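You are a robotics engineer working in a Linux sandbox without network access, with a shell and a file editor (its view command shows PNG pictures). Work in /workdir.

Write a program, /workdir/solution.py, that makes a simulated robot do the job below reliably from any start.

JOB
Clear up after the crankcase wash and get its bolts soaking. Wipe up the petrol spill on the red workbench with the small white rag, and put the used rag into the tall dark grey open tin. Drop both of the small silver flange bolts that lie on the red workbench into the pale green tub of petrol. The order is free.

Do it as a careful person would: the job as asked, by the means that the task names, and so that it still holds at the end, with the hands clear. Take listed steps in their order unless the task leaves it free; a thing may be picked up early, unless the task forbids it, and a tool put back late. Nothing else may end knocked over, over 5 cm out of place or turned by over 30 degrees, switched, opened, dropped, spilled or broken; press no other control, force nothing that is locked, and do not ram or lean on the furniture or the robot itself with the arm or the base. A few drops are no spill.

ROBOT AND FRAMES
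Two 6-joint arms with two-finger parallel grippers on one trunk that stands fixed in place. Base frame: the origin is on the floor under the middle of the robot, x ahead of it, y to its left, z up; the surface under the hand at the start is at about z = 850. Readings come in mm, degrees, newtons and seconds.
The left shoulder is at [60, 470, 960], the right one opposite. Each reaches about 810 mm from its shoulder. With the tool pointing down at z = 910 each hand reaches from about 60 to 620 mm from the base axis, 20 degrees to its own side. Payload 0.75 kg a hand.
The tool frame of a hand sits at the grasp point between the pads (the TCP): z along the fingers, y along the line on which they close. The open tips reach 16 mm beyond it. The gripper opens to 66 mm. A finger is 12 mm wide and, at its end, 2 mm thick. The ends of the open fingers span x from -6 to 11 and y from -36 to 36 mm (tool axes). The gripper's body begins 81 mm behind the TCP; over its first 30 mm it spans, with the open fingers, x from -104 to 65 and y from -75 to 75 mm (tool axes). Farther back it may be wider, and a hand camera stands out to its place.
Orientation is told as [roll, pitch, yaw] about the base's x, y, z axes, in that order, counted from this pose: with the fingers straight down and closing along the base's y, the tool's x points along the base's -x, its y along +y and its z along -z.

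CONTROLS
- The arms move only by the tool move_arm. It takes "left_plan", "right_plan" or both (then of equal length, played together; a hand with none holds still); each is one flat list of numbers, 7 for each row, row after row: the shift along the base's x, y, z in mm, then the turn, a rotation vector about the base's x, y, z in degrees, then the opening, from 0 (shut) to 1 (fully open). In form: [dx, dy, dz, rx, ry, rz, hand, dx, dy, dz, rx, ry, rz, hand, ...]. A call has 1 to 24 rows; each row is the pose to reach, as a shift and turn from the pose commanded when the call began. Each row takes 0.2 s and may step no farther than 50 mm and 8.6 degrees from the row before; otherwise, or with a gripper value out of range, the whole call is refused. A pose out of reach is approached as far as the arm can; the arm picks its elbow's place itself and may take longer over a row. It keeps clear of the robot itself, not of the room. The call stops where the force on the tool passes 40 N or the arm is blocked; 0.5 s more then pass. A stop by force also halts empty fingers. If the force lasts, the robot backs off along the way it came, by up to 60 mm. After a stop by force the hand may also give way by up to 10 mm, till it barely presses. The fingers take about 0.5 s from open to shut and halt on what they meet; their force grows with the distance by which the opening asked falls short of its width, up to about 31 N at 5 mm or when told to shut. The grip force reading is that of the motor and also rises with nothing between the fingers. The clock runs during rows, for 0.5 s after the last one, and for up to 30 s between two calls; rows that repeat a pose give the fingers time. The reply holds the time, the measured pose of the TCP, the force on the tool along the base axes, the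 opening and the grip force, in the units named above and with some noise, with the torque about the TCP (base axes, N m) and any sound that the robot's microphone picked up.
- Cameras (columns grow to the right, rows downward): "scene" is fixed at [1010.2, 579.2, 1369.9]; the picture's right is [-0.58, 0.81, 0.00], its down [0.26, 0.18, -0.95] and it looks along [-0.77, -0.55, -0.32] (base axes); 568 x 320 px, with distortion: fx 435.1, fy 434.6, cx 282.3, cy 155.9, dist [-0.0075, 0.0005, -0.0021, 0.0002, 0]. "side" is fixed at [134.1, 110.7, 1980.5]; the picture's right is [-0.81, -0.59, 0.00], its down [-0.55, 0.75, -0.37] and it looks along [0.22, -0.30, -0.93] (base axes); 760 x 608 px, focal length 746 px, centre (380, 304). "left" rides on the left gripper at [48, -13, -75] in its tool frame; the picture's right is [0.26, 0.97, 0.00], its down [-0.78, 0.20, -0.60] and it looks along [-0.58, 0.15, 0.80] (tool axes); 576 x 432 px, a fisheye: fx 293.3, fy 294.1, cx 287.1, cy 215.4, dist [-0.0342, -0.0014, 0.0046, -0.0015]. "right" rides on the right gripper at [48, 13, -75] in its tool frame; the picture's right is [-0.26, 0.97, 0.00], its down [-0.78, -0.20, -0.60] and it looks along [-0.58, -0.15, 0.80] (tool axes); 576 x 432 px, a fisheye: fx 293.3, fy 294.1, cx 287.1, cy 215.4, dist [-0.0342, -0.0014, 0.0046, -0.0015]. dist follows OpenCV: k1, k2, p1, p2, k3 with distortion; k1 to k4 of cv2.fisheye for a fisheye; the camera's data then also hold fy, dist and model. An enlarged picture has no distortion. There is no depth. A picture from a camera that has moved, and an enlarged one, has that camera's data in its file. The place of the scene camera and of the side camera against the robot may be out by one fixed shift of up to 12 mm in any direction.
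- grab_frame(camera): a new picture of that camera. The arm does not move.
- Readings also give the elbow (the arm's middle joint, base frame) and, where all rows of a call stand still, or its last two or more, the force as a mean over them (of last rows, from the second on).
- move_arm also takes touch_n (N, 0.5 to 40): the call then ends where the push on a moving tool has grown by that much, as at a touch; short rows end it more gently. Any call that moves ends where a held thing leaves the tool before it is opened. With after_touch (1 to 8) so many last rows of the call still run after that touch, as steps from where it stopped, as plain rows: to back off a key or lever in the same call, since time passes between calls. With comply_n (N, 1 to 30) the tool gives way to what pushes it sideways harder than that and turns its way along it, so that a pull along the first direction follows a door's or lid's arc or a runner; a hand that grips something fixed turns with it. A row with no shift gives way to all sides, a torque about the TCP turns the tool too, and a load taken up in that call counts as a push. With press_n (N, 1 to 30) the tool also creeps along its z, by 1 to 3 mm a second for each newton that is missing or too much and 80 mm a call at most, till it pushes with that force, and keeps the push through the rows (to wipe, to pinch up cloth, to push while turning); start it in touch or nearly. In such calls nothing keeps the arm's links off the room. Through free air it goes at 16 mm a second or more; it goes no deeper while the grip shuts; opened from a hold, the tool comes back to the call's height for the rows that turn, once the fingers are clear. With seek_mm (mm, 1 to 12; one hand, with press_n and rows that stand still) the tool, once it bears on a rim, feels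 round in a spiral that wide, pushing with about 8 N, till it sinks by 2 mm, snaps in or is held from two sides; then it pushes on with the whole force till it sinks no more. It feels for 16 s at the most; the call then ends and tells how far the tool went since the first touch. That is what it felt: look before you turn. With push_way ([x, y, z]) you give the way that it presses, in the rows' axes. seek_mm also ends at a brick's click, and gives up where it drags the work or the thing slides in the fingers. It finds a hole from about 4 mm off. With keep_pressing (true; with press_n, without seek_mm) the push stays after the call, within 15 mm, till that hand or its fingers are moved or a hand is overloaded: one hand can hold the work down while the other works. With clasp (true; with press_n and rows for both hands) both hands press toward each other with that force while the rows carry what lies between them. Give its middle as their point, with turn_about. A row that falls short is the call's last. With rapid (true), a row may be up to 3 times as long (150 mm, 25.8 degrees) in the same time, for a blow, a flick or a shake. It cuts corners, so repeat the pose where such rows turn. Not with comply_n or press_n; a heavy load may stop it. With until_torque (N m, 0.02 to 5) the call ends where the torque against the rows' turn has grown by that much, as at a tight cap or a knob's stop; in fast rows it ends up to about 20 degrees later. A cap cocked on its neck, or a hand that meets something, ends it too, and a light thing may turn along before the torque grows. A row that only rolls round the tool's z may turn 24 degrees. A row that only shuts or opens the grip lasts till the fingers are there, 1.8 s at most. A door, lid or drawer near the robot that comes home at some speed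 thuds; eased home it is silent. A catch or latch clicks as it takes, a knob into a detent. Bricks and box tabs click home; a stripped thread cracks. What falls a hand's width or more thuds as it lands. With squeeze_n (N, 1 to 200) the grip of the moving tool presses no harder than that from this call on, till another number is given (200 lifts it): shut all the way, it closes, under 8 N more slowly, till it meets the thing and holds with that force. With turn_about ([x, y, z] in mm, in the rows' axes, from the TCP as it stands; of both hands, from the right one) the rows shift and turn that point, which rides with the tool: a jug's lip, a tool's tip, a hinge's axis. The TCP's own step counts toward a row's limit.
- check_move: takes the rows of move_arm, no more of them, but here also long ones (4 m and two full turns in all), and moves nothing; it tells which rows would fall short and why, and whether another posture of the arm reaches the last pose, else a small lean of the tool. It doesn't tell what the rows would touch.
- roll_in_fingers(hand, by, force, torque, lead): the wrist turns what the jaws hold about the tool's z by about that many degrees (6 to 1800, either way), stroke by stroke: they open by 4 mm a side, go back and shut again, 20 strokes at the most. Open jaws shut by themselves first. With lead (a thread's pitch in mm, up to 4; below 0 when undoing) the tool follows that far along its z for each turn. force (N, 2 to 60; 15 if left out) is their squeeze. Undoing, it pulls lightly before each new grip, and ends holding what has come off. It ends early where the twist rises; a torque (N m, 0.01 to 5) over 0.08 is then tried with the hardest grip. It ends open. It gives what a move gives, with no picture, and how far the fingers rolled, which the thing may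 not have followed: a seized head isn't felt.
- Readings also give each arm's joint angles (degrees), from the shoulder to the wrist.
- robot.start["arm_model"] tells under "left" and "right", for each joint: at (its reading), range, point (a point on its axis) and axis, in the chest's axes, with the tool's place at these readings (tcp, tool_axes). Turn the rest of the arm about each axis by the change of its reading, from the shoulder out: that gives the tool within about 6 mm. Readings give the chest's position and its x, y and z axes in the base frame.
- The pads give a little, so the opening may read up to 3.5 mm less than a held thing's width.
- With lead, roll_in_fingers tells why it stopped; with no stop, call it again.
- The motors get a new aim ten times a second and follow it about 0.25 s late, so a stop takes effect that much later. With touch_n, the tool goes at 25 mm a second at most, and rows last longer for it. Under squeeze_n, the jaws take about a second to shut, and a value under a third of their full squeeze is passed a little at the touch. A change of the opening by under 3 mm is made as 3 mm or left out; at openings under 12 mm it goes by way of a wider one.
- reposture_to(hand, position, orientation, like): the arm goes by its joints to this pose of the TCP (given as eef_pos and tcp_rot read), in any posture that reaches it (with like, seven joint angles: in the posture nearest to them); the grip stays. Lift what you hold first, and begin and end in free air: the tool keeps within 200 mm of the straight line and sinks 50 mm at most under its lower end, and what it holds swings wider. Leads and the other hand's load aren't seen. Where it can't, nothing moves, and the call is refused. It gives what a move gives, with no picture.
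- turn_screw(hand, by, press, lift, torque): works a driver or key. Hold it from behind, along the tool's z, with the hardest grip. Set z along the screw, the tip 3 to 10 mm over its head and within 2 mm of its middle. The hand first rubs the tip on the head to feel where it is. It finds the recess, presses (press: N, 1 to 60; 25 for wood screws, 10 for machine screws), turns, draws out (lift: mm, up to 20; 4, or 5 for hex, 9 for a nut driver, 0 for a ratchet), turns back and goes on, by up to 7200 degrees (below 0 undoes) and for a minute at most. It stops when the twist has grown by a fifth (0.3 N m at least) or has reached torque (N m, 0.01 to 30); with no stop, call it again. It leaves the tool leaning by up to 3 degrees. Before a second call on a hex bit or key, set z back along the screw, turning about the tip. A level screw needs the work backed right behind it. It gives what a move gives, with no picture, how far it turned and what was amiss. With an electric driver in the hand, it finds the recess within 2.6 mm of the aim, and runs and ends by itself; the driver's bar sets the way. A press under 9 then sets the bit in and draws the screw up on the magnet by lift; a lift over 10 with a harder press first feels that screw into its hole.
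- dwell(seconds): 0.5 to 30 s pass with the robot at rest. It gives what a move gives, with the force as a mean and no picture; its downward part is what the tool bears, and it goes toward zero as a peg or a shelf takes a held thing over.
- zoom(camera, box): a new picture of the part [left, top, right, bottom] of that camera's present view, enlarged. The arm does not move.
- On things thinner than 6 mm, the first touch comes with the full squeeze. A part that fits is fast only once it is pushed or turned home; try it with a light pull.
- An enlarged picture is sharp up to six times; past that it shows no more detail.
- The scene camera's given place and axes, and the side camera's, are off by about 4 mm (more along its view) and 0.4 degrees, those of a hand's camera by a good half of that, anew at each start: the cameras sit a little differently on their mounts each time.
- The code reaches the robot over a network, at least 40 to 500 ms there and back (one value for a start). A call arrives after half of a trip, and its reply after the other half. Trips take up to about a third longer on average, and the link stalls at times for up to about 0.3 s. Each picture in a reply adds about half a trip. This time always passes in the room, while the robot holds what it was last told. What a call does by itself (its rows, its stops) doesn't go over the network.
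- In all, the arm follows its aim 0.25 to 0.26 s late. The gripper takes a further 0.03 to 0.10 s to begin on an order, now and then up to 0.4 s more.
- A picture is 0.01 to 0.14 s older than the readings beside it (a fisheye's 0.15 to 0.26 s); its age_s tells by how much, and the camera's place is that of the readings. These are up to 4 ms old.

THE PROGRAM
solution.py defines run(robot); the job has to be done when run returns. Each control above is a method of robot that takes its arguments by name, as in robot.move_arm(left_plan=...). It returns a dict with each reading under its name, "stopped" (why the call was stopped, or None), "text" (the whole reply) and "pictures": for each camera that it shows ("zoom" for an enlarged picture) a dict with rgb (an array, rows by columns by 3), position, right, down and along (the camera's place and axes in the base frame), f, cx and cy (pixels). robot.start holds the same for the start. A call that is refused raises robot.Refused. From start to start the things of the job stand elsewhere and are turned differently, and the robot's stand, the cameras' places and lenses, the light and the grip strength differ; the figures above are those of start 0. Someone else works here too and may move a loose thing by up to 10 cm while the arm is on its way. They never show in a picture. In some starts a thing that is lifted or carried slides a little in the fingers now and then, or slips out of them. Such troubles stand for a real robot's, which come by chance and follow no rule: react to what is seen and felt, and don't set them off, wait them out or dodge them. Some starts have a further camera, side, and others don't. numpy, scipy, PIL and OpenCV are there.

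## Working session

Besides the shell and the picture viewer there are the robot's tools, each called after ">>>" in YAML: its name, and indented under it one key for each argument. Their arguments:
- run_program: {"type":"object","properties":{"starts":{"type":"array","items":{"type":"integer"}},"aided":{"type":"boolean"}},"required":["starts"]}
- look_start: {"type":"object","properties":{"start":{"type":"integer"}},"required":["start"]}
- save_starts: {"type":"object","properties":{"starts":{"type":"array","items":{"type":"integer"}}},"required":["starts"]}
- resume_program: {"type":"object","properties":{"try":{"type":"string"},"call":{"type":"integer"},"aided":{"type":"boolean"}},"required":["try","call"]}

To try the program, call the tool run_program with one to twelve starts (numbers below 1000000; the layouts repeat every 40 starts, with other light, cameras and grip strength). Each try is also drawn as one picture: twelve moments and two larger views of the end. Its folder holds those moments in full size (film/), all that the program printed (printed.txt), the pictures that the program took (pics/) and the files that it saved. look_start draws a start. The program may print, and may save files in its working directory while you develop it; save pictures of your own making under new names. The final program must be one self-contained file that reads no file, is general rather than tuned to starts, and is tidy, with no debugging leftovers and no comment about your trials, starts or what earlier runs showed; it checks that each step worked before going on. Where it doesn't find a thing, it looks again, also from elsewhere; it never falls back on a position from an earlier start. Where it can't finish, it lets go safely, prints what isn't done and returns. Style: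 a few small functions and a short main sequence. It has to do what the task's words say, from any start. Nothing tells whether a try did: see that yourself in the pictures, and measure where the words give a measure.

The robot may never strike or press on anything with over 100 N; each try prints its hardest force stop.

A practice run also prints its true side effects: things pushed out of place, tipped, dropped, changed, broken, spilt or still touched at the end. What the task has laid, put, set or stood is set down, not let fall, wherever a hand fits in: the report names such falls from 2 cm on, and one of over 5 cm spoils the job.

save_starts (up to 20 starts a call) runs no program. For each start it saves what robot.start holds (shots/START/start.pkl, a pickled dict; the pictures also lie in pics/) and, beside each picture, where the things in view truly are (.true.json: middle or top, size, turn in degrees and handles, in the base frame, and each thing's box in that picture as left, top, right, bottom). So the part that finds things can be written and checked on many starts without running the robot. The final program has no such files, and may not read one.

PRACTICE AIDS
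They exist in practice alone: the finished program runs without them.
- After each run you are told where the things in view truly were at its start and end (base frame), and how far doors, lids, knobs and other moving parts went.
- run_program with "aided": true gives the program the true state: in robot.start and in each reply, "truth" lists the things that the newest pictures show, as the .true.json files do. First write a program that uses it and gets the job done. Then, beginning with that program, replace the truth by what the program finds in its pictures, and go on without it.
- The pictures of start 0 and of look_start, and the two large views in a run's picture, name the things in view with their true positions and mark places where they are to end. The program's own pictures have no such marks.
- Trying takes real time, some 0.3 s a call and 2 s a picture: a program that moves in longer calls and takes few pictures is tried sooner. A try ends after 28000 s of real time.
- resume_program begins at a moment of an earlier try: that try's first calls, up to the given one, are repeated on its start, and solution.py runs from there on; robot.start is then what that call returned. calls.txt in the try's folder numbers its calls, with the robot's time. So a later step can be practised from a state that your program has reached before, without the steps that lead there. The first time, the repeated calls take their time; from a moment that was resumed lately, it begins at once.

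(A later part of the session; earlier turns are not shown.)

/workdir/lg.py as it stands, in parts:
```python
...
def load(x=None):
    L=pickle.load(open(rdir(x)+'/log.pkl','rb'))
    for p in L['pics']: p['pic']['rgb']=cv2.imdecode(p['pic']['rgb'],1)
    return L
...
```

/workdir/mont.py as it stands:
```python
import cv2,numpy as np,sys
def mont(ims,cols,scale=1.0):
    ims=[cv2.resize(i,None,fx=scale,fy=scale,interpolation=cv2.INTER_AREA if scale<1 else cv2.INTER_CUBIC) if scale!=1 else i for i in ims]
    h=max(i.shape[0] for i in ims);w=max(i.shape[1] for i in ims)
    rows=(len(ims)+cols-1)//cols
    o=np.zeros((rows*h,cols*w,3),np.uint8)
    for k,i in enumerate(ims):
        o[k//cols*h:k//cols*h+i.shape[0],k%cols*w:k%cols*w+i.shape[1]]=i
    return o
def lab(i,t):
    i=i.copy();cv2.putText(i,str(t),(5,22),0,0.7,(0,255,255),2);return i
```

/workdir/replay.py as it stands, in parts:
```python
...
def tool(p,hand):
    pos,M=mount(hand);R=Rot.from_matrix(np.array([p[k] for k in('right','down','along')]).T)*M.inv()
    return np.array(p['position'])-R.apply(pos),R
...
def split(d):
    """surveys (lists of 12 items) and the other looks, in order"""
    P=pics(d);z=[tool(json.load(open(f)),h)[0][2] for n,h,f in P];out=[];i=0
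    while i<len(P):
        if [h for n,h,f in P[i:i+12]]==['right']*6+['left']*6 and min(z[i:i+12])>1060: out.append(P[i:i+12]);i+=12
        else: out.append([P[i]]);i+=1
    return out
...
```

>>> run_program:
  starts: [601022,612025,623016,634028,645027,656010,667011,678039,689019,691000,702007,713013]

```text
start 601022: the program ran to its end; ended at 321 s after 186 calls; force stops 0; side effects: none; picture: runs/037_start601022/film.png
truly, at the start (base frame, mm): white rag middle [690.0, -169.0, 850.0], its own corners [[751.0, -212.0, 851.0], [727.0, -132.0, 850.0], [648.0, -135.0, 850.0], [630.0, -190.0, 850.0]], 100% lying open; waste petrol tin middle [535.0, -341.0, 925.0], turned -83.0 degrees; short flange bolt middle [339.0, -186.0, 857.0], turned -137.0 degrees; pale green tub middle [391.0, 33.0, 893.0], turned -54.0 degrees; medium flange bolt middle [438.0, -113.0, 856.0], turned -163.0 degrees; lid middle [620.0, 420.0, 1065.0], turned 90.0 degrees; motor oil bottle middle [620.0, 420.0, 961.0], turned 90.0 degrees
truly, at the end (base frame, mm): white rag middle [510.0, -352.0, 862.0], its own corners [[534.0, -338.0, 854.0], [515.0, -354.0, 857.0], [500.0, -342.0, 854.0], [488.0, -332.0, 854.0]], 30% lying open; waste petrol tin middle [535.0, -341.0, 925.0], turned -83.0 degrees; short flange bolt middle [371.0, 56.0, 857.0], turned 44.0 degrees; pale green tub middle [391.0, 33.0, 893.0], turned -54.0 degrees; medium flange bolt middle [382.0, 28.0, 860.0], turned -118.0 degrees; air valve middle [562.0, -551.0, 976.0], turned to 0.0 degrees (shut 0.0, open 90.0); lid middle [620.0, 420.0, 1065.0], turned 90.0 degrees; motor oil bottle middle [620.0, 420.0, 961.0], turned 90.0 degrees
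truly, parts that move: air valve turns from 0 (shut) to 90 (open) degrees: 0 at the start, 0 to 0 on the way, 0 at the end; degreaser spray trigger turns from 0 (shut) to 20 (open) degrees: -0 at the start, -0 to -0 on the way, -0 at the end
All done.

start 612025: the program ran to its end; ended at 357 s after 205 calls; force stops 0; side effects: none; picture: runs/037_start612025/film.png
truly, at the start (base frame, mm): white rag middle [640.0, -119.0, 850.0], its own corners [[701.0, -162.0, 851.0], [677.0, -82.0, 850.0], [598.0, -85.0, 850.0], [580.0, -140.0, 850.0]], 100% lying open; waste petrol tin middle [452.0, -301.0, 925.0], turned 24.0 degrees; short flange bolt middle [350.0, -163.0, 857.0], turned 38.0 degrees; pale green tub middle [433.0, 58.0, 893.0], turned -44.0 degrees; medium flange bolt middle [295.0, -183.0, 856.0], turned -39.0 degrees; lid middle [570.0, 470.0, 1065.0], turned 90.0 degrees; motor oil bottle middle [570.0, 470.0, 961.0], turned 90.0 degrees; air valve middle [512.0, -501.0, 976.0], turned to 0.0 degrees (shut 0.0, open 90.0); measuring jug middle [580.0, 310.0, 922.0], turned -70.0 degrees
truly, at the end (base frame, mm): white rag middle [437.0, -302.0, 863.0], its own corners [[461.0, -301.0, 854.0], [440.0, -303.0, 857.0], [445.0, -284.0, 862.0], [424.0, -298.0, 854.0]], 23% lying open; waste petrol tin middle [452.0, -301.0, 925.0], turned 24.0 degrees; short flange bolt middle [412.0, 52.0, 858.0], turned -43.0 degrees; pale green tub middle [433.0, 58.0, 893.0], turned -44.0 degrees; medium flange bolt middle [434.0, 47.0, 860.0], turned 80.0 degrees; lid middle [570.0, 470.0, 1065.0], turned 90.0 degrees; air valve middle [512.0, -501.0, 976.0], turned to 0.0 degrees (shut 0.0, open 90.0); motor oil bottle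 middle [570.0, 470.0, 961.0], turned 90.0 degrees; measuring jug middle [580.0, 310.0, 922.0], turned -70.0 degrees; degreaser spray trigger middle [570.0, 124.0, 1075.0], turned to -0.0 degrees (shut 0.0, open 20.0)
truly, parts that move: air valve turns from 0 (shut) to 90 (open) degrees: 0 at the start, 0 to 0 on the way, 0 at the end; degreaser spray trigger turns from 0 (shut) to 20 (open) degrees: -0 at the start, -0 to -0 on the way, -0 at the end
All done.

start 623016: the program ran to its end; ended at 322 s after 189 calls; force stops 0; side effects: none; picture: runs/037_start623016/film.png
truly, at the start (base frame, mm): white rag middle [640.0, -169.0, 850.0], its own corners [[701.0, -212.0, 851.0], [677.0, -132.0, 850.0], [598.0, -135.0, 850.0], [580.0, -190.0, 850.0]], 100% lying open; waste petrol tin middle [437.0, -442.0, 925.0], turned 110.0 degrees; short flange bolt middle [341.0, 24.0, 857.0], turned -29.0 degrees; pale green tub middle [450.0, 50.0, 893.0], turned 151.0 degrees; medium flange bolt middle [288.0, -67.0, 856.0], turned -161.0 degrees; lid middle [570.0, 420.0, 1065.0], turned 90.0 degrees; motor oil bottle middle [570.0, 420.0, 961.0], turned 90.0 degrees; measuring jug middle [580.0, 260.0, 922.0], turned -70.0 degrees; degreaser spray trigger middle [570.0, 74.0, 1075.0], turned to -0.0 degrees (shut 0.0, open 20.0)
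truly, at the end (base frame, mm): white rag middle [428.0, -443.0, 862.0], its own corners [[447.0, -457.0, 854.0], [471.0, -450.0, 863.0], [412.0, -437.0, 854.0], [391.0, -412.0, 855.0]], 42% lying open; waste petrol tin middle [437.0, -442.0, 925.0], turned 110.0 degrees; short flange bolt middle [457.0, 30.0, 858.0], turned -19.0 degrees; pale green tub middle [450.0, 50.0, 893.0], turned 151.0 degrees; medium flange bolt middle [427.0, 43.0, 858.0], turned 103.0 degrees; air valve middle [512.0, -551.0, 976.0], turned to 0.0 degrees (shut 0.0, open 90.0); lid middle [570.0, 420.0, 1065.0], turned 90.0 degrees; motor oil bottle middle [570.0, 420.0, 961.0], turned 90.0 degrees; measuring jug middle [580.0, 260.0, 922.0], turned -70.0 degrees
truly, parts that move: degreaser spray trigger turns from 0 (shut) to 20 (open) degrees: -0 at the start, -0 to -0 on the way, -0 at the end; air valve turns from 0 (shut) to 90 (open) degrees: 0 at the start, 0 to 0 on the way, 0 at the end
All done.

start 634028: the program ran to its end; ended at 457 s after 251 calls; force stops 0; side effects: none; picture: runs/037_start634028/film.png
truly, at the start (base frame, mm): white rag middle [690.0, 231.0, 850.0], its own corners [[751.0, 187.0, 851.0], [727.0, 268.0, 850.0], [648.0, 265.0, 850.0], [629.0, 209.0, 850.0]], 100% lying open; waste petrol tin middle [498.0, -97.0, 925.0], turned -111.0 degrees; short flange bolt middle [365.0, 255.0, 857.0], turned -162.0 degrees; pale green tub middle [412.0, 429.0, 893.0], turned -111.0 degrees; medium flange bolt middle [411.0, 126.0, 856.0], turned -142.0 degrees; degreaser spray trigger middle [620.0, 473.0, 1075.0], turned to -0.0 degrees (shut 0.0, open 20.0)
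truly, at the end (base frame, mm): white rag middle [503.0, -105.0, 859.0], its own corners [[471.0, -139.0, 858.0], [497.0, -87.0, 854.0], [530.0, -69.0, 856.0], [494.0, -102.0, 862.0]], 43% lying open; waste petrol tin middle [498.0, -97.0, 925.0], turned -111.0 degrees; short flange bolt middle [392.0, 417.0, 858.0], turned 162.0 degrees; pale green tub middle [412.0, 429.0, 893.0], turned -111.0 degrees; medium flange bolt middle [412.0, 442.0, 858.0], turned 153.0 degrees; degreaser spray trigger middle [620.0, 473.0, 1075.0], turned to -0.0 degrees (shut 0.0, open 20.0); degreaser spray middle [620.0, 510.0, 985.0], turned 90.0 degrees; chrome collar middle [610.0, 370.0, 860.0], turned 90.0 degrees; measuring jug middle [630.0, 660.0, 922.0], turned -70.0 degrees; air valve middle [562.0, -151.0, 976.0], turned to 0.0 degrees (shut 0.0, open 90.0)
truly, parts that move: degreaser spray trigger turns from 0 (shut) to 20 (open) degrees: -0 at the start, -0 to -0 on the way, -0 at the end; air valve turns from 0 (shut) to 90 (open) degrees: 0 at the start, 0 to 0 on the way, 0 at the end
Looking again: the tin is out of this arm's reach.
All done.

start 645027: the program ran to its end; ended at 530 s after 281 calls; force stops 0; side effects: none; picture: runs/037_start645027/film.png
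truly, at the start (base frame, mm): white rag middle [640.0, -69.0, 850.0], its own corners [[701.0, -113.0, 851.0], [677.0, -32.0, 850.0], [598.0, -35.0, 850.0], [579.0, -91.0, 850.0]], 100% lying open; waste petrol tin middle [445.0, -312.0, 925.0], turned -12.0 degrees; short flange bolt middle [329.0, -11.0, 857.0], turned 65.0 degrees; pale green tub middle [368.0, 188.0, 893.0], turned 134.0 degrees; medium flange bolt middle [315.0, -163.0, 856.0], turned 28.0 degrees; lid middle [570.0, 520.0, 1065.0], turned 90.0 degrees; motor oil bottle middle [570.0, 520.0, 961.0], turned 90.0 degrees; air valve middle [512.0, -451.0, 976.0], turned to 0.0 degrees (shut 0.0, open 90.0); measuring jug middle [580.0, 360.0, 922.0], turned -70.0 degrees; degreaser spray trigger middle [570.0, 173.0, 1075.0], turned to -0.0 degrees (shut 0.0, open 20.0); degreaser spray middle [570.0, 210.0, 985.0], turned 90.0 degrees
truly, at the end (base frame, mm): white rag middle [435.0, -321.0, 860.0], its own corners [[457.0, -347.0, 856.0], [463.0, -296.0, 856.0], [397.0, -308.0, 854.0], [403.0, -347.0, 857.0]], 42% lying open; waste petrol tin middle [445.0, -312.0, 925.0], turned -12.0 degrees; short flange bolt middle [373.0, 212.0, 858.0], turned 170.0 degrees; pale green tub middle [368.0, 188.0, 893.0], turned 134.0 degrees; medium flange bolt middle [371.0, 203.0, 857.0], turned 146.0 degrees; air valve middle [512.0, -451.0, 976.0], turned to 0.0 degrees (shut 0.0, open 90.0); lid middle [570.0, 520.0, 1065.0], turned 90.0 degrees; motor oil bottle middle [570.0, 520.0, 961.0], turned 90.0 degrees; measuring jug middle [580.0, 360.0, 922.0], turned -70.0 degrees; degreaser spray trigger middle [570.0, 173.0, 1075.0], turned to -0.0 degrees (shut 0.0, open 20.0); degreaser spray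 middle [570.0, 210.0, 985.0], turned 90.0 degrees
truly, parts that move: air valve turns from 0 (shut) to 90 (open) degrees: 0 at the start, 0 to 0 on the way, 0 at the end; degreaser spray trigger turns from 0 (shut) to 20 (open) degrees: -0 at the start, -0 to -0 on the way, -0 at the end
Looking again: the tub is out of this arm's reach.
All done.

start 656010: the program ran to its end; ended at 358 s after 205 calls; force stops 0; side effects: none; picture: runs/037_start656010/film.png
truly, at the start (base frame, mm): white rag middle [640.0, -119.0, 850.0], its own corners [[701.0, -163.0, 851.0], [677.0, -82.0, 850.0], [598.0, -85.0, 850.0], [579.0, -141.0, 850.0]], 100% lying open; waste petrol tin middle [399.0, -334.0, 925.0], turned -124.0 degrees; short flange bolt middle [429.0, -11.0, 857.0], turned 155.0 degrees; pale green tub middle [358.0, 154.0, 893.0], turned 2.0 degrees; medium flange bolt middle [314.0, -208.0, 856.0], turned 18.0 degrees; lid middle [570.0, 470.0, 1065.0], turned 90.0 degrees; motor oil bottle middle [570.0, 470.0, 961.0], turned 90.0 degrees; measuring jug middle [580.0, 310.0, 922.0], turned -70.0 degrees; degreaser spray trigger middle [570.0, 123.0, 1075.0], turned to -0.0 degrees (shut 0.0, open 20.0); air valve middle [512.0, -501.0, 976.0], turned to 0.0 degrees (shut 0.0, open 90.0)
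truly, at the end (base frame, mm): white rag middle [386.0, -333.0, 859.0], its own corners [[431.0, -369.0, 854.0], [412.0, -306.0, 854.0], [347.0, -316.0, 854.0], [345.0, -345.0, 877.0]], 69% lying open; waste petrol tin middle [399.0, -334.0, 925.0], turned -124.0 degrees; short flange bolt middle [340.0, 169.0, 860.0], turned 99.0 degrees; pale green tub middle [358.0, 154.0, 893.0], turned 2.0 degrees; medium flange bolt middle [378.0, 152.0, 858.0], turned -129.0 degrees; lid middle [570.0, 470.0, 1065.0], turned 90.0 degrees; air valve middle [512.0, -501.0, 976.0], turned to 0.0 degrees (shut 0.0, open 90.0); motor oil bottle middle [570.0, 470.0, 961.0], turned 90.0 degrees; measuring jug middle [580.0, 310.0, 922.0], turned -70.0 degrees
truly, parts that move: degreaser spray trigger turns from 0 (shut) to 20 (open) degrees: -0 at the start, -0 to -0 on the way, -0 at the end; air valve turns from 0 (shut) to 90 (open) degrees: 0 at the start, 0 to 0 on the way, 0 at the end
All done.

start 667011: the program ran to its end; ended at 324 s after 188 calls; force stops 0; side effects: none; picture: runs/037_start667011/film.png
truly, at the start (base frame, mm): white rag middle [640.0, -69.0, 850.0], its own corners [[701.0, -112.0, 851.0], [677.0, -32.0, 850.0], [598.0, -35.0, 850.0], [580.0, -90.0, 850.0]], 100% lying open; waste petrol tin middle [409.0, -308.0, 925.0], turned 145.0 degrees; short flange bolt middle [307.0, -92.0, 857.0], turned -153.0 degrees; pale green tub middle [334.0, 167.0, 893.0], turned 72.0 degrees; medium flange bolt middle [290.0, 56.0, 856.0], turned -68.0 degrees; lid middle [570.0, 520.0, 1065.0], turned 90.0 degrees; motor oil bottle middle [570.0, 520.0, 961.0], turned 90.0 degrees; air valve middle [512.0, -451.0,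 976.0], turned to 0.0 degrees (shut 0.0, open 90.0); measuring jug middle [580.0, 360.0, 922.0], turned -70.0 degrees; degreaser spray trigger middle [570.0, 174.0, 1075.0], turned to -0.0 degrees (shut 0.0, open 20.0); degreaser spray middle [570.0, 210.0, 985.0], turned 90.0 degrees
truly, at the end (base frame, mm): white rag middle [394.0, -316.0, 859.0], its own corners [[395.0, -312.0, 854.0], [428.0, -291.0, 855.0], [360.0, -307.0, 856.0], [360.0, -332.0, 871.0]], 47% lying open; waste petrol tin middle [409.0, -308.0, 925.0], turned 145.0 degrees; short flange bolt middle [320.0, 168.0, 857.0], turned -124.0 degrees; pale green tub middle [334.0, 168.0, 893.0], turned 72.0 degrees; medium flange bolt middle [336.0, 144.0, 857.0], turned -26.0 degrees; air valve middle [512.0, -451.0, 976.0], turned to 0.0 degrees (shut 0.0, open 90.0); lid middle [570.0, 520.0, 1065.0], turned 90.0 degrees; motor oil bottle middle [570.0, 520.0, 961.0], turned 90.0 degrees; measuring jug middle [580.0, 360.0, 922.0], turned -70.0 degrees; degreaser spray trigger middle [570.0, 174.0, 1075.0], turned to -0.0 degrees (shut 0.0, open 20.0); degreaser spray middle [570.0, 210.0, 985.0], turned 90.0 degrees
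truly, parts that move: air valve turns from 0 (shut) to 90 (open) degrees: 0 at the start, 0 to 0 on the way, 0 at the end; degreaser spray trigger turns from 0 (shut) to 20 (open) degrees: -0 at the start, -0 to -0 on the way, -0 at the end
All done.

start 678039: the program ran to its end; ended at 421 s after 233 calls; force stops 0; side effects: none; picture: runs/037_start678039/film.png
truly, at the start (base frame, mm): white rag middle [640.0, -169.0, 850.0], its own corners [[701.0, -213.0, 851.0], [677.0, -132.0, 850.0], [598.0, -135.0, 850.0], [579.0, -191.0, 850.0]], 100% lying open; waste petrol tin middle [480.0, -395.0, 925.0], turned 1.0 degrees; short flange bolt middle [335.0, -176.0, 857.0], turned 22.0 degrees; pale green tub middle [404.0, 19.0, 893.0], turned 137.0 degrees; medium flange bolt middle [295.0, -98.0, 856.0], turned -60.0 degrees; lid middle [570.0, 420.0, 1065.0], turned 90.0 degrees; motor oil bottle middle [570.0, 420.0, 961.0], turned 90.0 degrees; air valve middle [512.0, -551.0, 976.0], turned to 0.0 degrees (shut 0.0, open 90.0); measuring jug middle [580.0, 260.0, 922.0], turned -70.0 degrees
truly, at the end (base frame, mm): white rag middle [457.0, -400.0, 862.0], its own corners [[480.0, -413.0, 854.0], [477.0, -380.0, 856.0], [442.0, -397.0, 855.0], [423.0, -403.0, 864.0]], 38% lying open; waste petrol tin middle [480.0, -395.0, 925.0], turned 1.0 degrees; short flange bolt middle [384.0, 14.0, 857.0], turned -92.0 degrees; pale green tub middle [404.0, 19.0, 893.0], turned 137.0 degrees; medium flange bolt middle [409.0, 31.0, 860.0], turned 83.0 degrees; air valve middle [512.0, -551.0, 976.0], turned to 0.0 degrees (shut 0.0, open 90.0); lid middle [570.0, 420.0, 1065.0], turned 90.0 degrees; motor oil bottle middle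 [570.0, 420.0, 961.0], turned 90.0 degrees; measuring jug middle [580.0, 260.0, 922.0], turned -70.0 degrees
truly, parts that move: air valve turns from 0 (shut) to 90 (open) degrees: 0 at the start, 0 to 0 on the way, 0 at the end; degreaser spray trigger turns from 0 (shut) to 20 (open) degrees: -0 at the start, -0 to -0 on the way, -0 at the end
All done.

start 689019: the program ran to its end; ended at 343 s after 192 calls; force stops 0; side effects: none; picture: runs/037_start689019/film.png
truly, at the start (base frame, mm): white rag middle [590.0, -119.0, 850.0], its own corners [[651.0, -163.0, 851.0], [627.0, -82.0, 850.0], [548.0, -85.0, 850.0], [529.0, -141.0, 850.0]], 100% lying open; waste petrol tin middle [413.0, -365.0, 925.0], turned 92.0 degrees; short flange bolt middle [208.0, 33.0, 857.0], turned -148.0 degrees; pale green tub middle [316.0, 123.0, 893.0], turned -30.0 degrees; medium flange bolt middle [268.0, -236.0, 856.0], turned 42.0 degrees; lid middle [520.0, 470.0, 1065.0], turned 90.0 degrees; motor oil bottle middle [520.0, 470.0, 961.0], turned 90.0 degrees; measuring jug middle [530.0, 310.0, 922.0], turned -70.0 degrees; air valve middle [462.0, -501.0, 976.0], turned to 0.0 degrees (shut 0.0, open 90.0); degreaser spray trigger middle [520.0, 123.0, 1075.0], turned to -0.0 degrees (shut 0.0, open 20.0); degreaser spray middle [520.0, 160.0, 985.0], turned 90.0 degrees
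truly, at the end (base frame, mm): white rag middle [405.0, -367.0, 860.0], its own corners [[414.0, -383.0, 854.0], [439.0, -351.0, 857.0], [371.0, -351.0, 854.0], [371.0, -399.0, 857.0]], 46% lying open; waste petrol tin middle [413.0, -365.0, 925.0], turned 92.0 degrees; short flange bolt middle [322.0, 112.0, 860.0], turned 57.0 degrees; pale green tub middle [316.0, 123.0, 893.0], turned -31.0 degrees; medium flange bolt middle [306.0, 121.0, 860.0], turned -91.0 degrees; lid middle [520.0, 470.0, 1065.0], turned 90.0 degrees; air valve middle [462.0, -501.0, 976.0], turned to 0.0 degrees (shut 0.0, open 90.0); motor oil bottle middle [520.0, 470.0, 961.0], turned 90.0 degrees; measuring jug middle [530.0, 310.0, 922.0], turned -70.0 degrees; degreaser spray trigger middle [520.0, 123.0, 1075.0], turned to -0.0 degrees (shut 0.0, open 20.0); degreaser spray middle [520.0, 160.0, 985.0], turned 90.0 degrees
truly, parts that move: air valve turns from 0 (shut) to 90 (open) degrees: 0 at the start, 0 to 0 on the way, 0 at the end; degreaser spray trigger turns from 0 (shut) to 20 (open) degrees: -0 at the start, -0 to -0 on the way, -0 at the end
All done.

start 691000: the program ran to its end; ended at 340 s after 199 calls; force stops 0; side effects: none; picture: runs/037_start691000/film.png
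truly, at the start (base frame, mm): white rag middle [590.0, -119.0, 850.0], its own corners [[651.0, -162.0, 851.0], [627.0, -82.0, 850.0], [548.0, -85.0, 850.0], [530.0, -140.0, 850.0]], 100% lying open; waste petrol tin middle [420.0, -363.0, 925.0], turned 2.0 degrees; short flange bolt middle [417.0, -61.0, 857.0], turned -116.0 degrees; pale green tub middle [338.0, 88.0, 893.0], turned -176.0 degrees; medium flange bolt middle [316.0, -250.0, 856.0], turned -153.0 degrees; lid middle [520.0, 470.0, 1065.0], turned 90.0 degrees; motor oil bottle middle [520.0, 470.0, 961.0], turned 90.0 degrees; measuring jug middle [530.0, 310.0, 922.0], turned -70.0 degrees; air valve middle [462.0, -501.0, 976.0], turned to 0.0 degrees (shut 0.0, open 90.0); degreaser spray trigger middle [520.0, 124.0, 1075.0], turned to -0.0 degrees (shut 0.0, open 20.0); degreaser spray middle [520.0, 160.0, 985.0], turned 90.0 degrees
truly, at the end (base frame, mm): white rag middle [412.0, -360.0, 862.0], its own corners [[424.0, -386.0, 854.0], [436.0, -336.0, 854.0], [389.0, -369.0, 854.0], [381.0, -376.0, 876.0]], 36% lying open; waste petrol tin middle [420.0, -363.0, 925.0], turned 2.0 degrees; short flange bolt middle [316.0, 88.0, 860.0], turned -91.0 degrees; pale green tub middle [338.0, 88.0, 893.0], turned -176.0 degrees; medium flange bolt middle [323.0, 79.0, 857.0], turned -111.0 degrees; lid middle [520.0, 470.0, 1065.0], turned 90.0 degrees; air valve middle [462.0, -501.0, 976.0], turned to 0.0 degrees (shut 0.0, open 90.0); motor oil bottle middle [520.0, 470.0, 961.0], turned 90.0 degrees; measuring jug middle [530.0, 310.0, 922.0], turned -70.0 degrees; degreaser spray trigger middle [520.0, 124.0, 1075.0], turned to -0.0 degrees (shut 0.0, open 20.0); degreaser spray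 middle [520.0, 160.0, 985.0], turned 90.0 degrees
truly, parts that move: air valve turns from 0 (shut) to 90 (open) degrees: 0 at the start, 0 to 0 on the way, 0 at the end; degreaser spray trigger turns from 0 (shut) to 20 (open) degrees: -0 at the start, -0 to -0 on the way, -0 at the end
All done.

start 702007: the program ran to its end; ended at 342 s after 196 calls; force stops 0; side effects: none; picture: runs/037_start702007/film.png
truly, at the start (base frame, mm): white rag middle [640.0, -119.0, 850.0], its own corners [[701.0, -163.0, 851.0], [677.0, -82.0, 850.0], [598.0, -85.0, 850.0], [579.0, -141.0, 850.0]], 100% lying open; waste petrol tin middle [470.0, -290.0, 925.0], turned -89.0 degrees; short flange bolt middle [251.0, 17.0, 857.0], turned 111.0 degrees; pale green tub middle [402.0, 60.0, 893.0], turned 53.0 degrees; medium flange bolt middle [288.0, -206.0, 856.0], turned -86.0 degrees; lid middle [570.0, 470.0, 1065.0], turned 90.0 degrees; motor oil bottle middle [570.0, 470.0, 961.0], turned 90.0 degrees; measuring jug middle [580.0, 310.0, 922.0], turned -70.0 degrees; air valve middle [512.0, -501.0, 976.0], turned to 0.0 degrees (shut 0.0, open 90.0)
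truly, at the end (base frame, mm): white rag middle [453.0, -288.0, 859.0], its own corners [[467.0, -309.0, 854.0], [472.0, -282.0, 862.0], [433.0, -267.0, 854.0], [414.0, -291.0, 868.0]], 50% lying open; waste petrol tin middle [470.0, -290.0, 925.0], turned -89.0 degrees; short flange bolt middle [405.0, 88.0, 857.0], turned 164.0 degrees; pale green tub middle [402.0, 60.0, 893.0], turned 53.0 degrees; medium flange bolt middle [394.0, 77.0, 863.0], turned 89.0 degrees; lid middle [570.0, 470.0, 1065.0], turned 90.0 degrees; air valve middle [512.0, -501.0, 976.0], turned to 0.0 degrees (shut 0.0, open 90.0); motor oil bottle middle [570.0, 470.0, 961.0], turned 90.0 degrees; measuring jug middle [580.0, 310.0, 922.0], turned -70.0 degrees; degreaser spray trigger middle [570.0, 123.0, 1075.0], turned to -0.0 degrees (shut 0.0, open 20.0)
truly, parts that move: air valve turns from 0 (shut) to 90 (open) degrees: 0 at the start, 0 to 0 on the way, 0 at the end; degreaser spray trigger turns from 0 (shut) to 20 (open) degrees: -0 at the start, -0 to -0 on the way, -0 at the end
All done.

start 713013: the program ran to its end; ended at 410 s after 222 calls; force stops 0; side effects: none; picture: runs/037_start713013/film.png
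truly, at the start (base frame, mm): white rag middle [640.0, -119.0, 850.0], its own corners [[701.0, -162.0, 851.0], [677.0, -82.0, 850.0], [598.0, -85.0, 850.0], [580.0, -140.0, 850.0]], 100% lying open; waste petrol tin middle [420.0, -396.0, 925.0], turned 94.0 degrees; short flange bolt middle [272.0, -40.0, 857.0], turned -115.0 degrees; pale green tub middle [344.0, 70.0, 893.0], turned 143.0 degrees; medium flange bolt middle [310.0, -188.0, 856.0], turned 141.0 degrees; lid middle [570.0, 470.0, 1065.0], turned 90.0 degrees; motor oil bottle middle [570.0, 470.0, 961.0], turned 90.0 degrees; air valve middle [512.0, -501.0, 976.0], turned to 0.0 degrees (shut 0.0, open 90.0); measuring jug middle [580.0, 310.0, 922.0], turned -70.0 degrees
truly, at the end (base frame, mm): white rag middle [407.0, -396.0, 859.0], its own corners [[410.0, -438.0, 854.0], [430.0, -378.0, 860.0], [372.0, -375.0, 856.0], [366.0, -386.0, 864.0]], 58% lying open; waste petrol tin middle [420.0, -396.0, 925.0], turned 94.0 degrees; short flange bolt middle [349.0, 58.0, 858.0], turned 2.0 degrees; pale green tub middle [344.0, 70.0, 893.0], turned 143.0 degrees; medium flange bolt middle [328.0, 50.0, 860.0], turned -34.0 degrees; air valve middle [512.0, -501.0, 976.0], turned to 0.0 degrees (shut 0.0, open 90.0); lid middle [570.0, 470.0, 1065.0], turned 90.0 degrees; motor oil bottle middle [570.0, 470.0, 961.0], turned 90.0 degrees; measuring jug middle [580.0, 310.0, 922.0], turned -70.0 degrees; degreaser spray trigger middle [570.0, 124.0, 1075.0], turned to -0.0 degrees (shut 0.0, open 20.0)
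truly, parts that move: air valve turns from 0 (shut) to 90 (open) degrees: 0 at the start, 0 to 0 on the way, 0 at the end; degreaser spray trigger turns from 0 (shut) to 20 (open) degrees: -0 at the start, -0 to -0 on the way, -0 at the end
All done.
```

```bash
cd /workdir && cmp solution.py solution_037.py && cat spillcheck.py && time python3 spillcheck.py runs/037_*
```

```text
"""python3 spillcheck.py runs/NNN_*: before/after top-down crops of the spill from a run's own pics -> v/a.jpg"""
from replay import *
from multiprocessing import Pool
def one(d):
    G=[g for g in split(d) if len(g)>1];b=Bench()
    vs,b.joint=build_map([view(i) for i in G[0]]);b.update(vs);E={v.hand:v.error for v in vs}
    ws=[view(i) for i in G[-1]]
    for w in ws: w.correct(E[w.hand]);locate(w,b.joint)
    ws=[w for w in ws if w.fitted];grid=map_grid(1.0,near=b.spill.mean(0),reach=95);ims=[]
    for x in (vs,ws):
        rgb=np.dstack(b.evidence(x,grid,lambda rgb,seen:list(np.moveaxis(rgb,-1,0))));ims.append(c8(rgb,np.ones(rgb.shape[:2]))[:190,:190])
    wet,share=b.still_wet(ws)
    return lab(np.ascontiguousarray(np.vstack(ims)),d.split('start')[1]),(d.split('start')[1],len(wet),round(float(share),2))
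if __name__=='__main__':
    with Pool(2) as p: R=p.map(one,sys.argv[1:])
    cv2.imwrite('v/a.jpg',cv2.resize(np.hstack([r[0] for r in R]),None,fx=0.75,fy=0.75,interpolation=cv2.INTER_AREA),[1,90]);print('start, wet mm2 left, share seen:',[r[1] for r in R])
start, wet mm2 left, share seen: [('601022', 0, 1.0), ('612025', 0, 1.0), ('623016', 0, 1.0), ('634028', 0, 1.0), ('645027', 0, 1.0), ('656010', 0, 1.0), ('667011', 0, 1.0), ('678039', 0, 1.0), ('689019', 0, 1.0), ('691000', 0, 1.0), ('702007', 0, 1.0), ('713013', 45, 1.0)]
real	4m39.321s
user	8m53.807s
sys	0m2.727s
```

View /workdir/v/a.jpg

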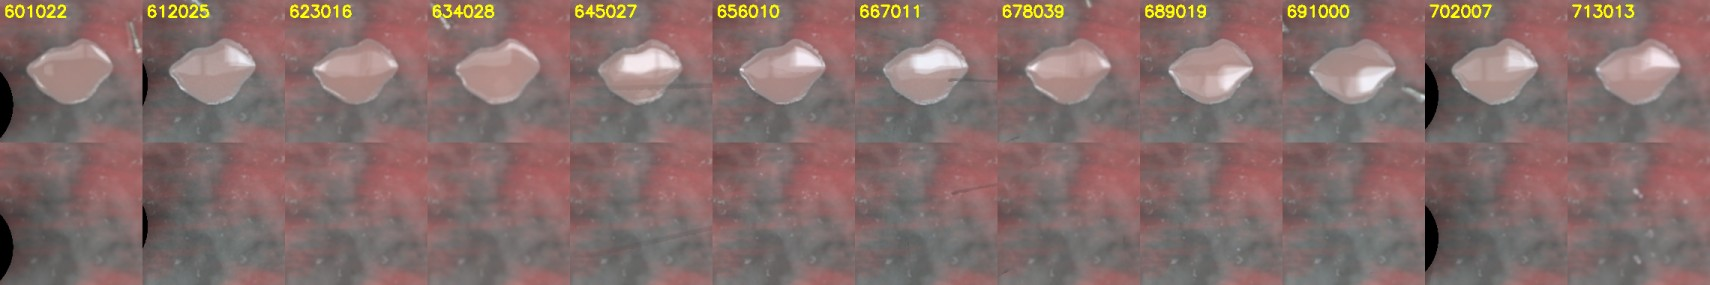

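```bash
cd /workdir && cat replay.py | head -60; cat t26.py; cat runs/037_start713013/calls.txt | sed -n 95,225p | cut -c1-170
```

```text
"""Offline views from a run's pics folder (final build)."""
import json,glob,os,sys
from mont import *
exec(open('final.py').read())
def mount(hand):
    s=1 if hand=='right' else -1
    M=np.array([[-0.26*s,0.97,0],[-0.78,-0.2*s,-0.6],[-0.58,-0.15*s,0.8]]).T
    return np.array([48,13*s,-75.]),Rot.from_matrix(M)
def pics(d):
    out=[]
    for f in sorted(glob.glob(d+'/pics/*.json')):
        n,hand=os.path.basename(f)[:-5].split('_')
        if int(n)==0: continue
        out.append((int(n),hand,f))
    return sorted(out)
def tool(p,hand):
    pos,M=mount(hand);R=Rot.from_matrix(np.array([p[k] for k in('right','down','along')]).T)*M.inv()
    return np.array(p['position'])-R.apply(pos),R
def view(item,width=66):
    n,hand,f=item;p=json.load(open(f));p['rgb']=cv2.imread(f[:-4]+'png')[:,:,::-1].copy()
    tcp,R=tool(p,hand)
    v=View(p,[tcp+R.apply((np.array(h)+[0,width/2,0])*[1,s,1]) for h in FINGER_HULLS for s in(-1,1)]);v.n=n;v.raw=p['rgb'];v.tcp=tcp;v.hand=hand
    return v
def split(d):
    """surveys (lists of 12 items) and the other looks, in order"""
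    P=pics(d);z=[tool(json.load(open(f)),h)[0][2] for n,h,f in P];out=[];i=0
    while i<len(P):
        if [h for n,h,f in P[i:i+12]]==['right']*6+['left']*6 and min(z[i:i+12])>1060: out.append(P[i:i+12]);i+=12
        else: out.append([P[i]]);i+=1
    return out
def g8(x): return cv2.cvtColor(np.clip(x*255,0,255).astype(np.uint8),8)
def c8(rgb,seen): return (np.clip(rgb[...,::-1]*100,0,255)*(0.4+0.6*seen[...,None])).astype(np.uint8)
from replay import *
import pickle
d=sys.argv[1];b=Bench();E={}
for g in split(d):
    vs=[view(i) for i in g]
    if not b.joint: good,b.joint=build_map(vs)
    else:
        for v in vs:
            v.correct(E['last'+v.hand]);locate(v,b.joint);E['last'+v.hand]=v.error
        good=[v for v in vs if v.fitted]
    for v in vs: E[v.n]=v.error,v in good;E['last'+v.hand]=v.error
    if len(g)>1:
        b.update(good)
        print('S',g[0][0],len(good),[(c.centre,round(float(c.likeness(good,map_grid(1.5,c.top)).max()),2)) for c in(b.tin,b.tub)],'rag',None if b.rag is None else (b.rag.mean(0).round(),len(b.rag)*4),[(x[0].round(),round(float(x[2]),2)) for x in b.bolts],flush=True)
    else: print('  ',g[0][:2],vs[0].fitted,vs[0].tcp.round(),end=';')
pickle.dump((E,b.joint,b.others,b.spill,b.front),open(d+'/replay.pkl','wb'))
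95 175.5 s move_arm
96 177.3 s move_arm
97 179.2 s move_arm
98 181.4 s move_arm
99 184.4 s move_arm
100 185.4 s move_arm
101 189.2 s move_arm
102 191.4 s move_arm
103 191.5 s grab_frame
104 193.2 s move_arm
105 194.4 s move_arm
106 194.5 s grab_frame
107 196.4 s move_arm
108 197.4 s move_arm
109 199.4 s move_arm
110 206.0 s move_arm
111 207.6 s move_arm
112 209.2 s move_arm
113 211.6 s move_arm
114 212.6 s move_arm
115 212.7 s grab_frame
116 215.2 s move_arm
117 217.2 s move_arm
118 219.3 s move_arm
119 223.3 s move_arm
120 227.3 s move_arm
121 231.3 s move_arm
122 235.3 s move_arm
123 237.1 s move_arm
124 239.1 s move_arm
125 240.1 s move_arm
126 240.2 s grab_frame
127 242.5 s move_arm
128 243.5 s move_arm
129 245.5 s move_arm
130 249.5 s move_arm
131 253.3 s move_arm
132 257.1 s move_arm
133 260.9 s move_arm
134 262.7 s move_arm
135 264.0 s move_arm
136 267.6 s move_arm
137 268.6 s move_arm
138 268.7 s grab_frame
139 273.2 s move_arm
140 274.4 s move_arm
141 274.5 s grab_frame
142 276.9 s move_arm
143 278.9 s move_arm
144 282.7 s move_arm
145 286.5 s move_arm
146 290.1 s move_arm
147 293.7 s move_arm
148 295.5 s move_arm
149 296.7 s move_arm
150 300.3 s move_arm
151 301.3 s move_arm
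152 301.4 s grab_frame
153 305.8 s move_arm
154 307.0 s move_arm
155 307.1 s grab_frame
156 309.5 s move_arm
157 311.5 s move_arm
158 313.5 s move_arm
159 316.1 s move_arm
160 317.9 s move_arm
161 319.1 s move_arm
162 322.9 s move_arm
163 323.9 s move_arm
164 324.0 s grab_frame
165 326.6 s move_arm
166 331.1 s move_arm
167 332.2 s move_arm
168 332.2 s grab_frame
169 333.9 s move_arm
170 335.1 s move_arm
171 336.9 s move_arm
172 339.1 s move_arm
173 340.9 s move_arm
174 344.1 s move_arm
175 345.3 s move_arm
176 347.3 s move_arm
177 348.3 s move_arm
178 349.9 s move_arm
179 351.1 s move_arm
180 351.2 s grab_frame
181 354.2 s move_arm
182 355.2 s move_arm
183 355.3 s grab_frame
184 357.5 s move_arm
185 358.5 s move_arm
186 358.6 s grab_frame
187 362.0 s move_arm
188 362.1 s grab_frame
189 363.6 s move_arm
190 365.6 s move_arm
191 366.6 s move_arm
192 366.7 s grab_frame
193 368.3 s move_arm
194 370.3 s move_arm
195 371.3 s move_arm
196 371.4 s grab_frame
197 373.2 s move_arm
198 377.2 s move_arm
199 378.2 s move_arm
200 379.9 s move_arm
201 381.1 s move_arm
202 381.2 s grab_frame
203 384.2 s move_arm
204 385.2 s move_arm
205 385.3 s grab_frame
206 387.5 s move_arm
207 388.5 s move_arm
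208 388.6 s grab_frame
209 392.0 s move_arm
210 393.0 s move_arm
211 393.1 s grab_frame
212 394.8 s move_arm
213 396.8 s move_arm
214 397.8 s move_arm
215 397.9 s grab_frame
216 399.6 s move_arm
217 401.6 s move_arm
218 402.6 s move_arm
219 402.7 s grab_frame
220 404.6 s move_arm
221 408.6 s move_arm
222 409.6 s move_arm
```

View /workdir/runs/037_start713013/film.png

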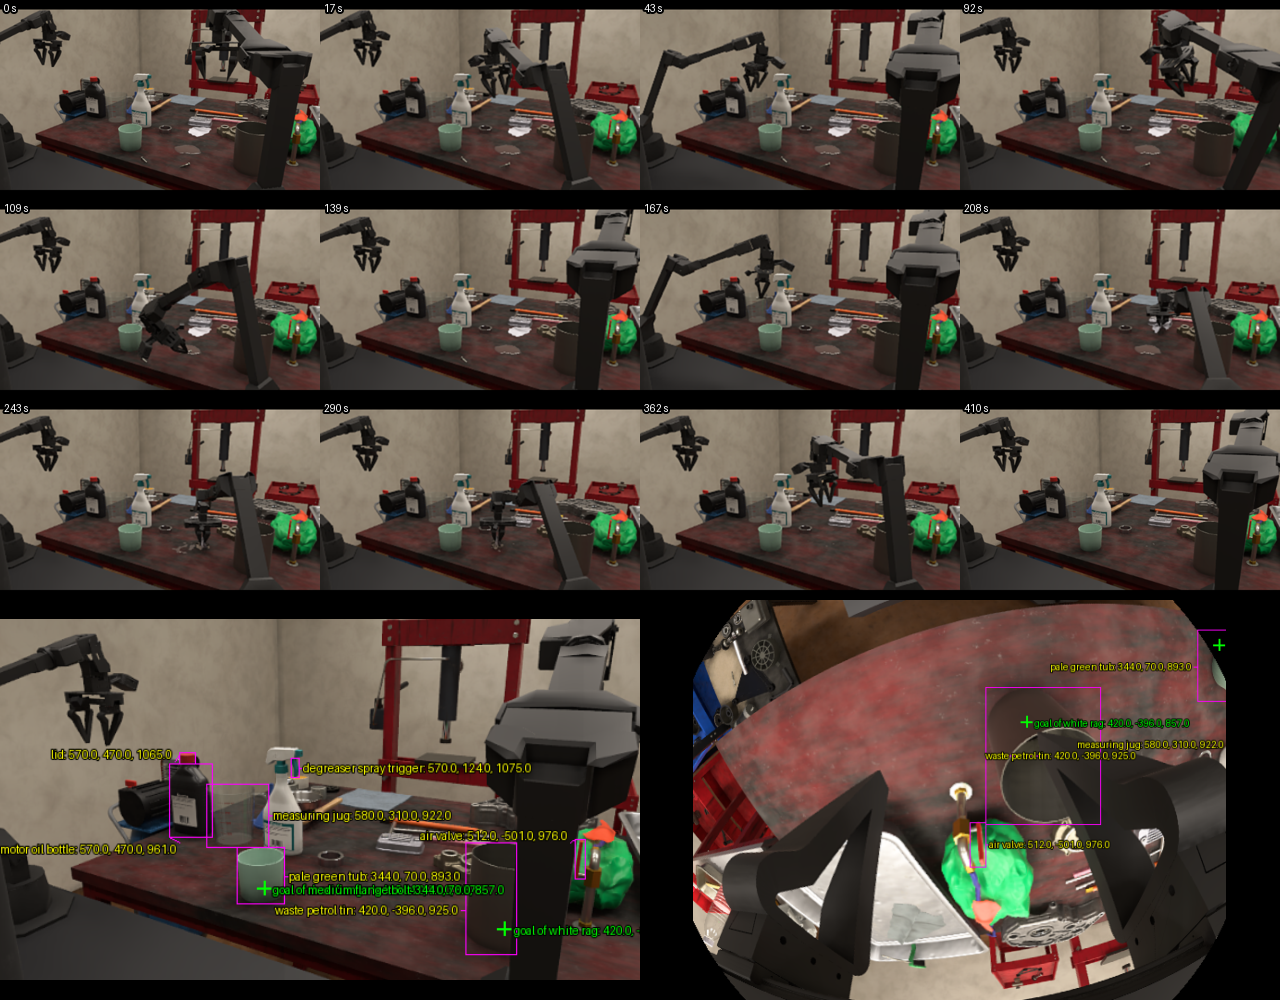

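```bash
cd /workdir && ls runs/037_start713013/pics/*.png | xargs -n1 basename | tr '\n' ' '; cat mont.py | head -30
```

```text
000_left.png 000_right.png 000_scene.png 000_side.png 006_right.png 009_right.png 013_right.png 015_right.png 020_right.png 025_right.png 032_left.png 036_left.png 039_left.png 044_left.png 049_left.png 053_left.png 063_right.png 066_right.png 079_right.png 097_left.png 100_left.png 112_left.png 125_right.png 128_right.png 139_right.png 152_right.png 166_right.png 170_right.png 182_right.png 186_right.png 196_right.png 200_right.png 213_right.png 216_right.png 219_right.png 222_right.png 226_right.png 230_right.png 237_left.png 240_left.png 243_left.png 246_left.png 250_left.png 255_left.png import cv2,numpy as np,sys
def mont(ims,cols,scale=1.0):
    ims=[cv2.resize(i,None,fx=scale,fy=scale,interpolation=cv2.INTER_AREA if scale<1 else cv2.INTER_CUBIC) if scale!=1 else i for i in ims]
    h=max(i.shape[0] for i in ims);w=max(i.shape[1] for i in ims)
    rows=(len(ims)+cols-1)//cols
    o=np.zeros((rows*h,cols*w,3),np.uint8)
    for k,i in enumerate(ims):
        o[k//cols*h:k//cols*h+i.shape[0],k%cols*w:k%cols*w+i.shape[1]]=i
    return o
def lab(i,t):
    i=i.copy();cv2.putText(i,str(t),(5,22),0,0.7,(0,255,255),2);return i
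```

```bash
cd /workdir && python3 -c "
from mont import *
d='runs/037_start713013/pics/'
ims=[lab(cv2.imread(d+f'{n}_right.png'),n) for n in (152,166,170,182,186,196)]
cv2.imwrite('v/a.jpg',mont(ims,3,1.0),[1,90])"
```

```text
(no output)
```

View /workdir/v/a.jpg

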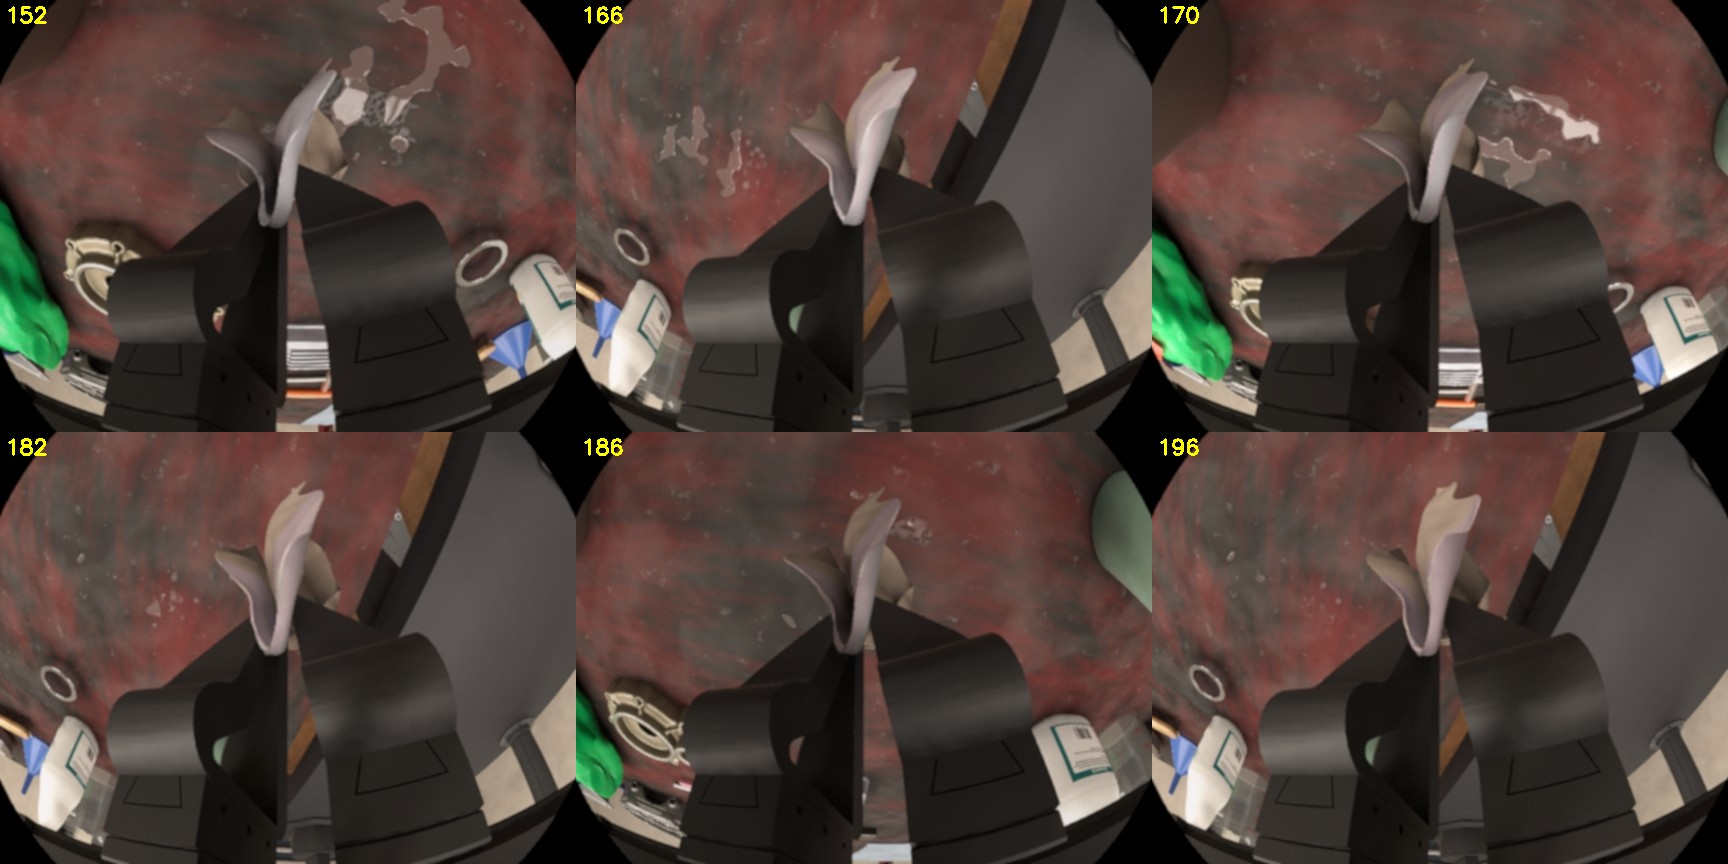

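```bash
cd /workdir && cat > t53.py <<'EOF'
from replay import *
for d in sys.argv[1:]:
    s=''
    for g in split(d):
        if len(g)>1: s+=' S ';continue
        n,h,f=g[0];t,R=tool(json.load(open(f)),h);z=(t+R.apply([0,0,16]))[2]-850
        s+=f'{h[0]}{z:.0f} '
    print(d.split('/')[1],s)
EOF
python3 t53.py runs/037_* runs/030_*
```

```text
037_start601022  S r79 r33 r101 r86 r56 r137 r97 r50 r92 r69 r125 r230  S 
037_start612025  S r79 r40 r108 r87 r42 r120 r102 r42 r78 r79 r126 r85 r127 r228  S 
037_start623016  S l76 l38 l111 l76 l52 l130 r98 r45 r70 r82 r124 r238  S 
037_start634028  S l83 l37 l136 l85 l38 l130 l102 l50 l75 l71 l124 l74  S r103 r50 r246  S 
037_start645027  S r85 r33 r67  S l84 l43 l131 l85 l43 l132 r101 r55 r77 r73 r125 r69 r122 r68 r123 r232  S 
037_start656010  S r87 r40 r138 l75 l36 l137 r95 r48 r73 r80 r124 r75 r130 r241  S 
037_start667011  S r90 r41 r140 l82 l35 l133 r102 r52 r72 r75 r128 r243  S 
037_start678039  S r79 r44 r117 r79 r44 r111 r71 r53 r75 r74 r126 r74 r129 r71 r125 r75 r125 r231  S 
037_start689019  S r85 r32 r118 l85 l39 l126 r100 r54 r82 r69 r125 r238  S 
037_start691000  S r86 r31 r130 r90 r41 r135 r103 r48 r78 r73 r124 r70 r125 r238  S 
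037_start702007  S l83 l40 l135 r81 r37 r105 r88 r56 r86 r69 r123 r230  S 
037_start713013  S r85 r27 r123 l77 l44 l133 r93 r46 r82 r74 r122 r69 r121 r68 r121 r230  S 
030_start187003  S l82 l39 l128 l82 l33 l128 l105 l48 l77 l67 l125 l241  S 
030_start298039  S r85 r40 r131 r88 r41 r136 r106 r50 r81 r76 r130 r76 r133 r75 r130 r232  S 
030_start309008  S l85 l38 l133 l85 l37 l132 l103 l41 l70 l69 l120 l247  S l243  S 
030_start310025  S r86 r41 r137 r79 r42 r115 r100 r46 r74 r84 r126 r236  S 
030_start411030  S r85 r40 r128 r80 r54 r104 r97 r63 r80 r72 r122 r229  S 
030_start421016  S r83 r39 r133 l80 l38 l133 r90 r46 r77 r83 r127 r236  S 
030_start522014  S l84 l42 l136 l87 l35 l136 l105 l46 l79 l73 l125 l251  S 
030_start532028  S l84 l36 l133 l84 l36 l127 l104 l51 l73 l67 l124 l85 l124 l73  S r98 r50 r230  S 
030_start643027  S r86 r33 r71  S l81 l38 l131 l87 l41 l130 r100 r56 r87 r73 r127 r235  S 
030_start754037  S l84 l41 l141 l95 l48 l142 l113 l65 l90 l83 l134 l232  S 
030_start865011  S r85 r41 r138 l82 l39 l132 r95 r50 r72 r72 r129 r73 r127 r243  S 
030_start976022  S r86 r44  S r92 r43  S r91 r44  S r89 r45  S r92 r44  S r93 r44  S r105 r60 r94 r72 r130 r79 r134 r233  S r92 r43  S r92 r46  S r93 r46  S r92 r44  S r94 r42  S r94 r41  S  S 
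```

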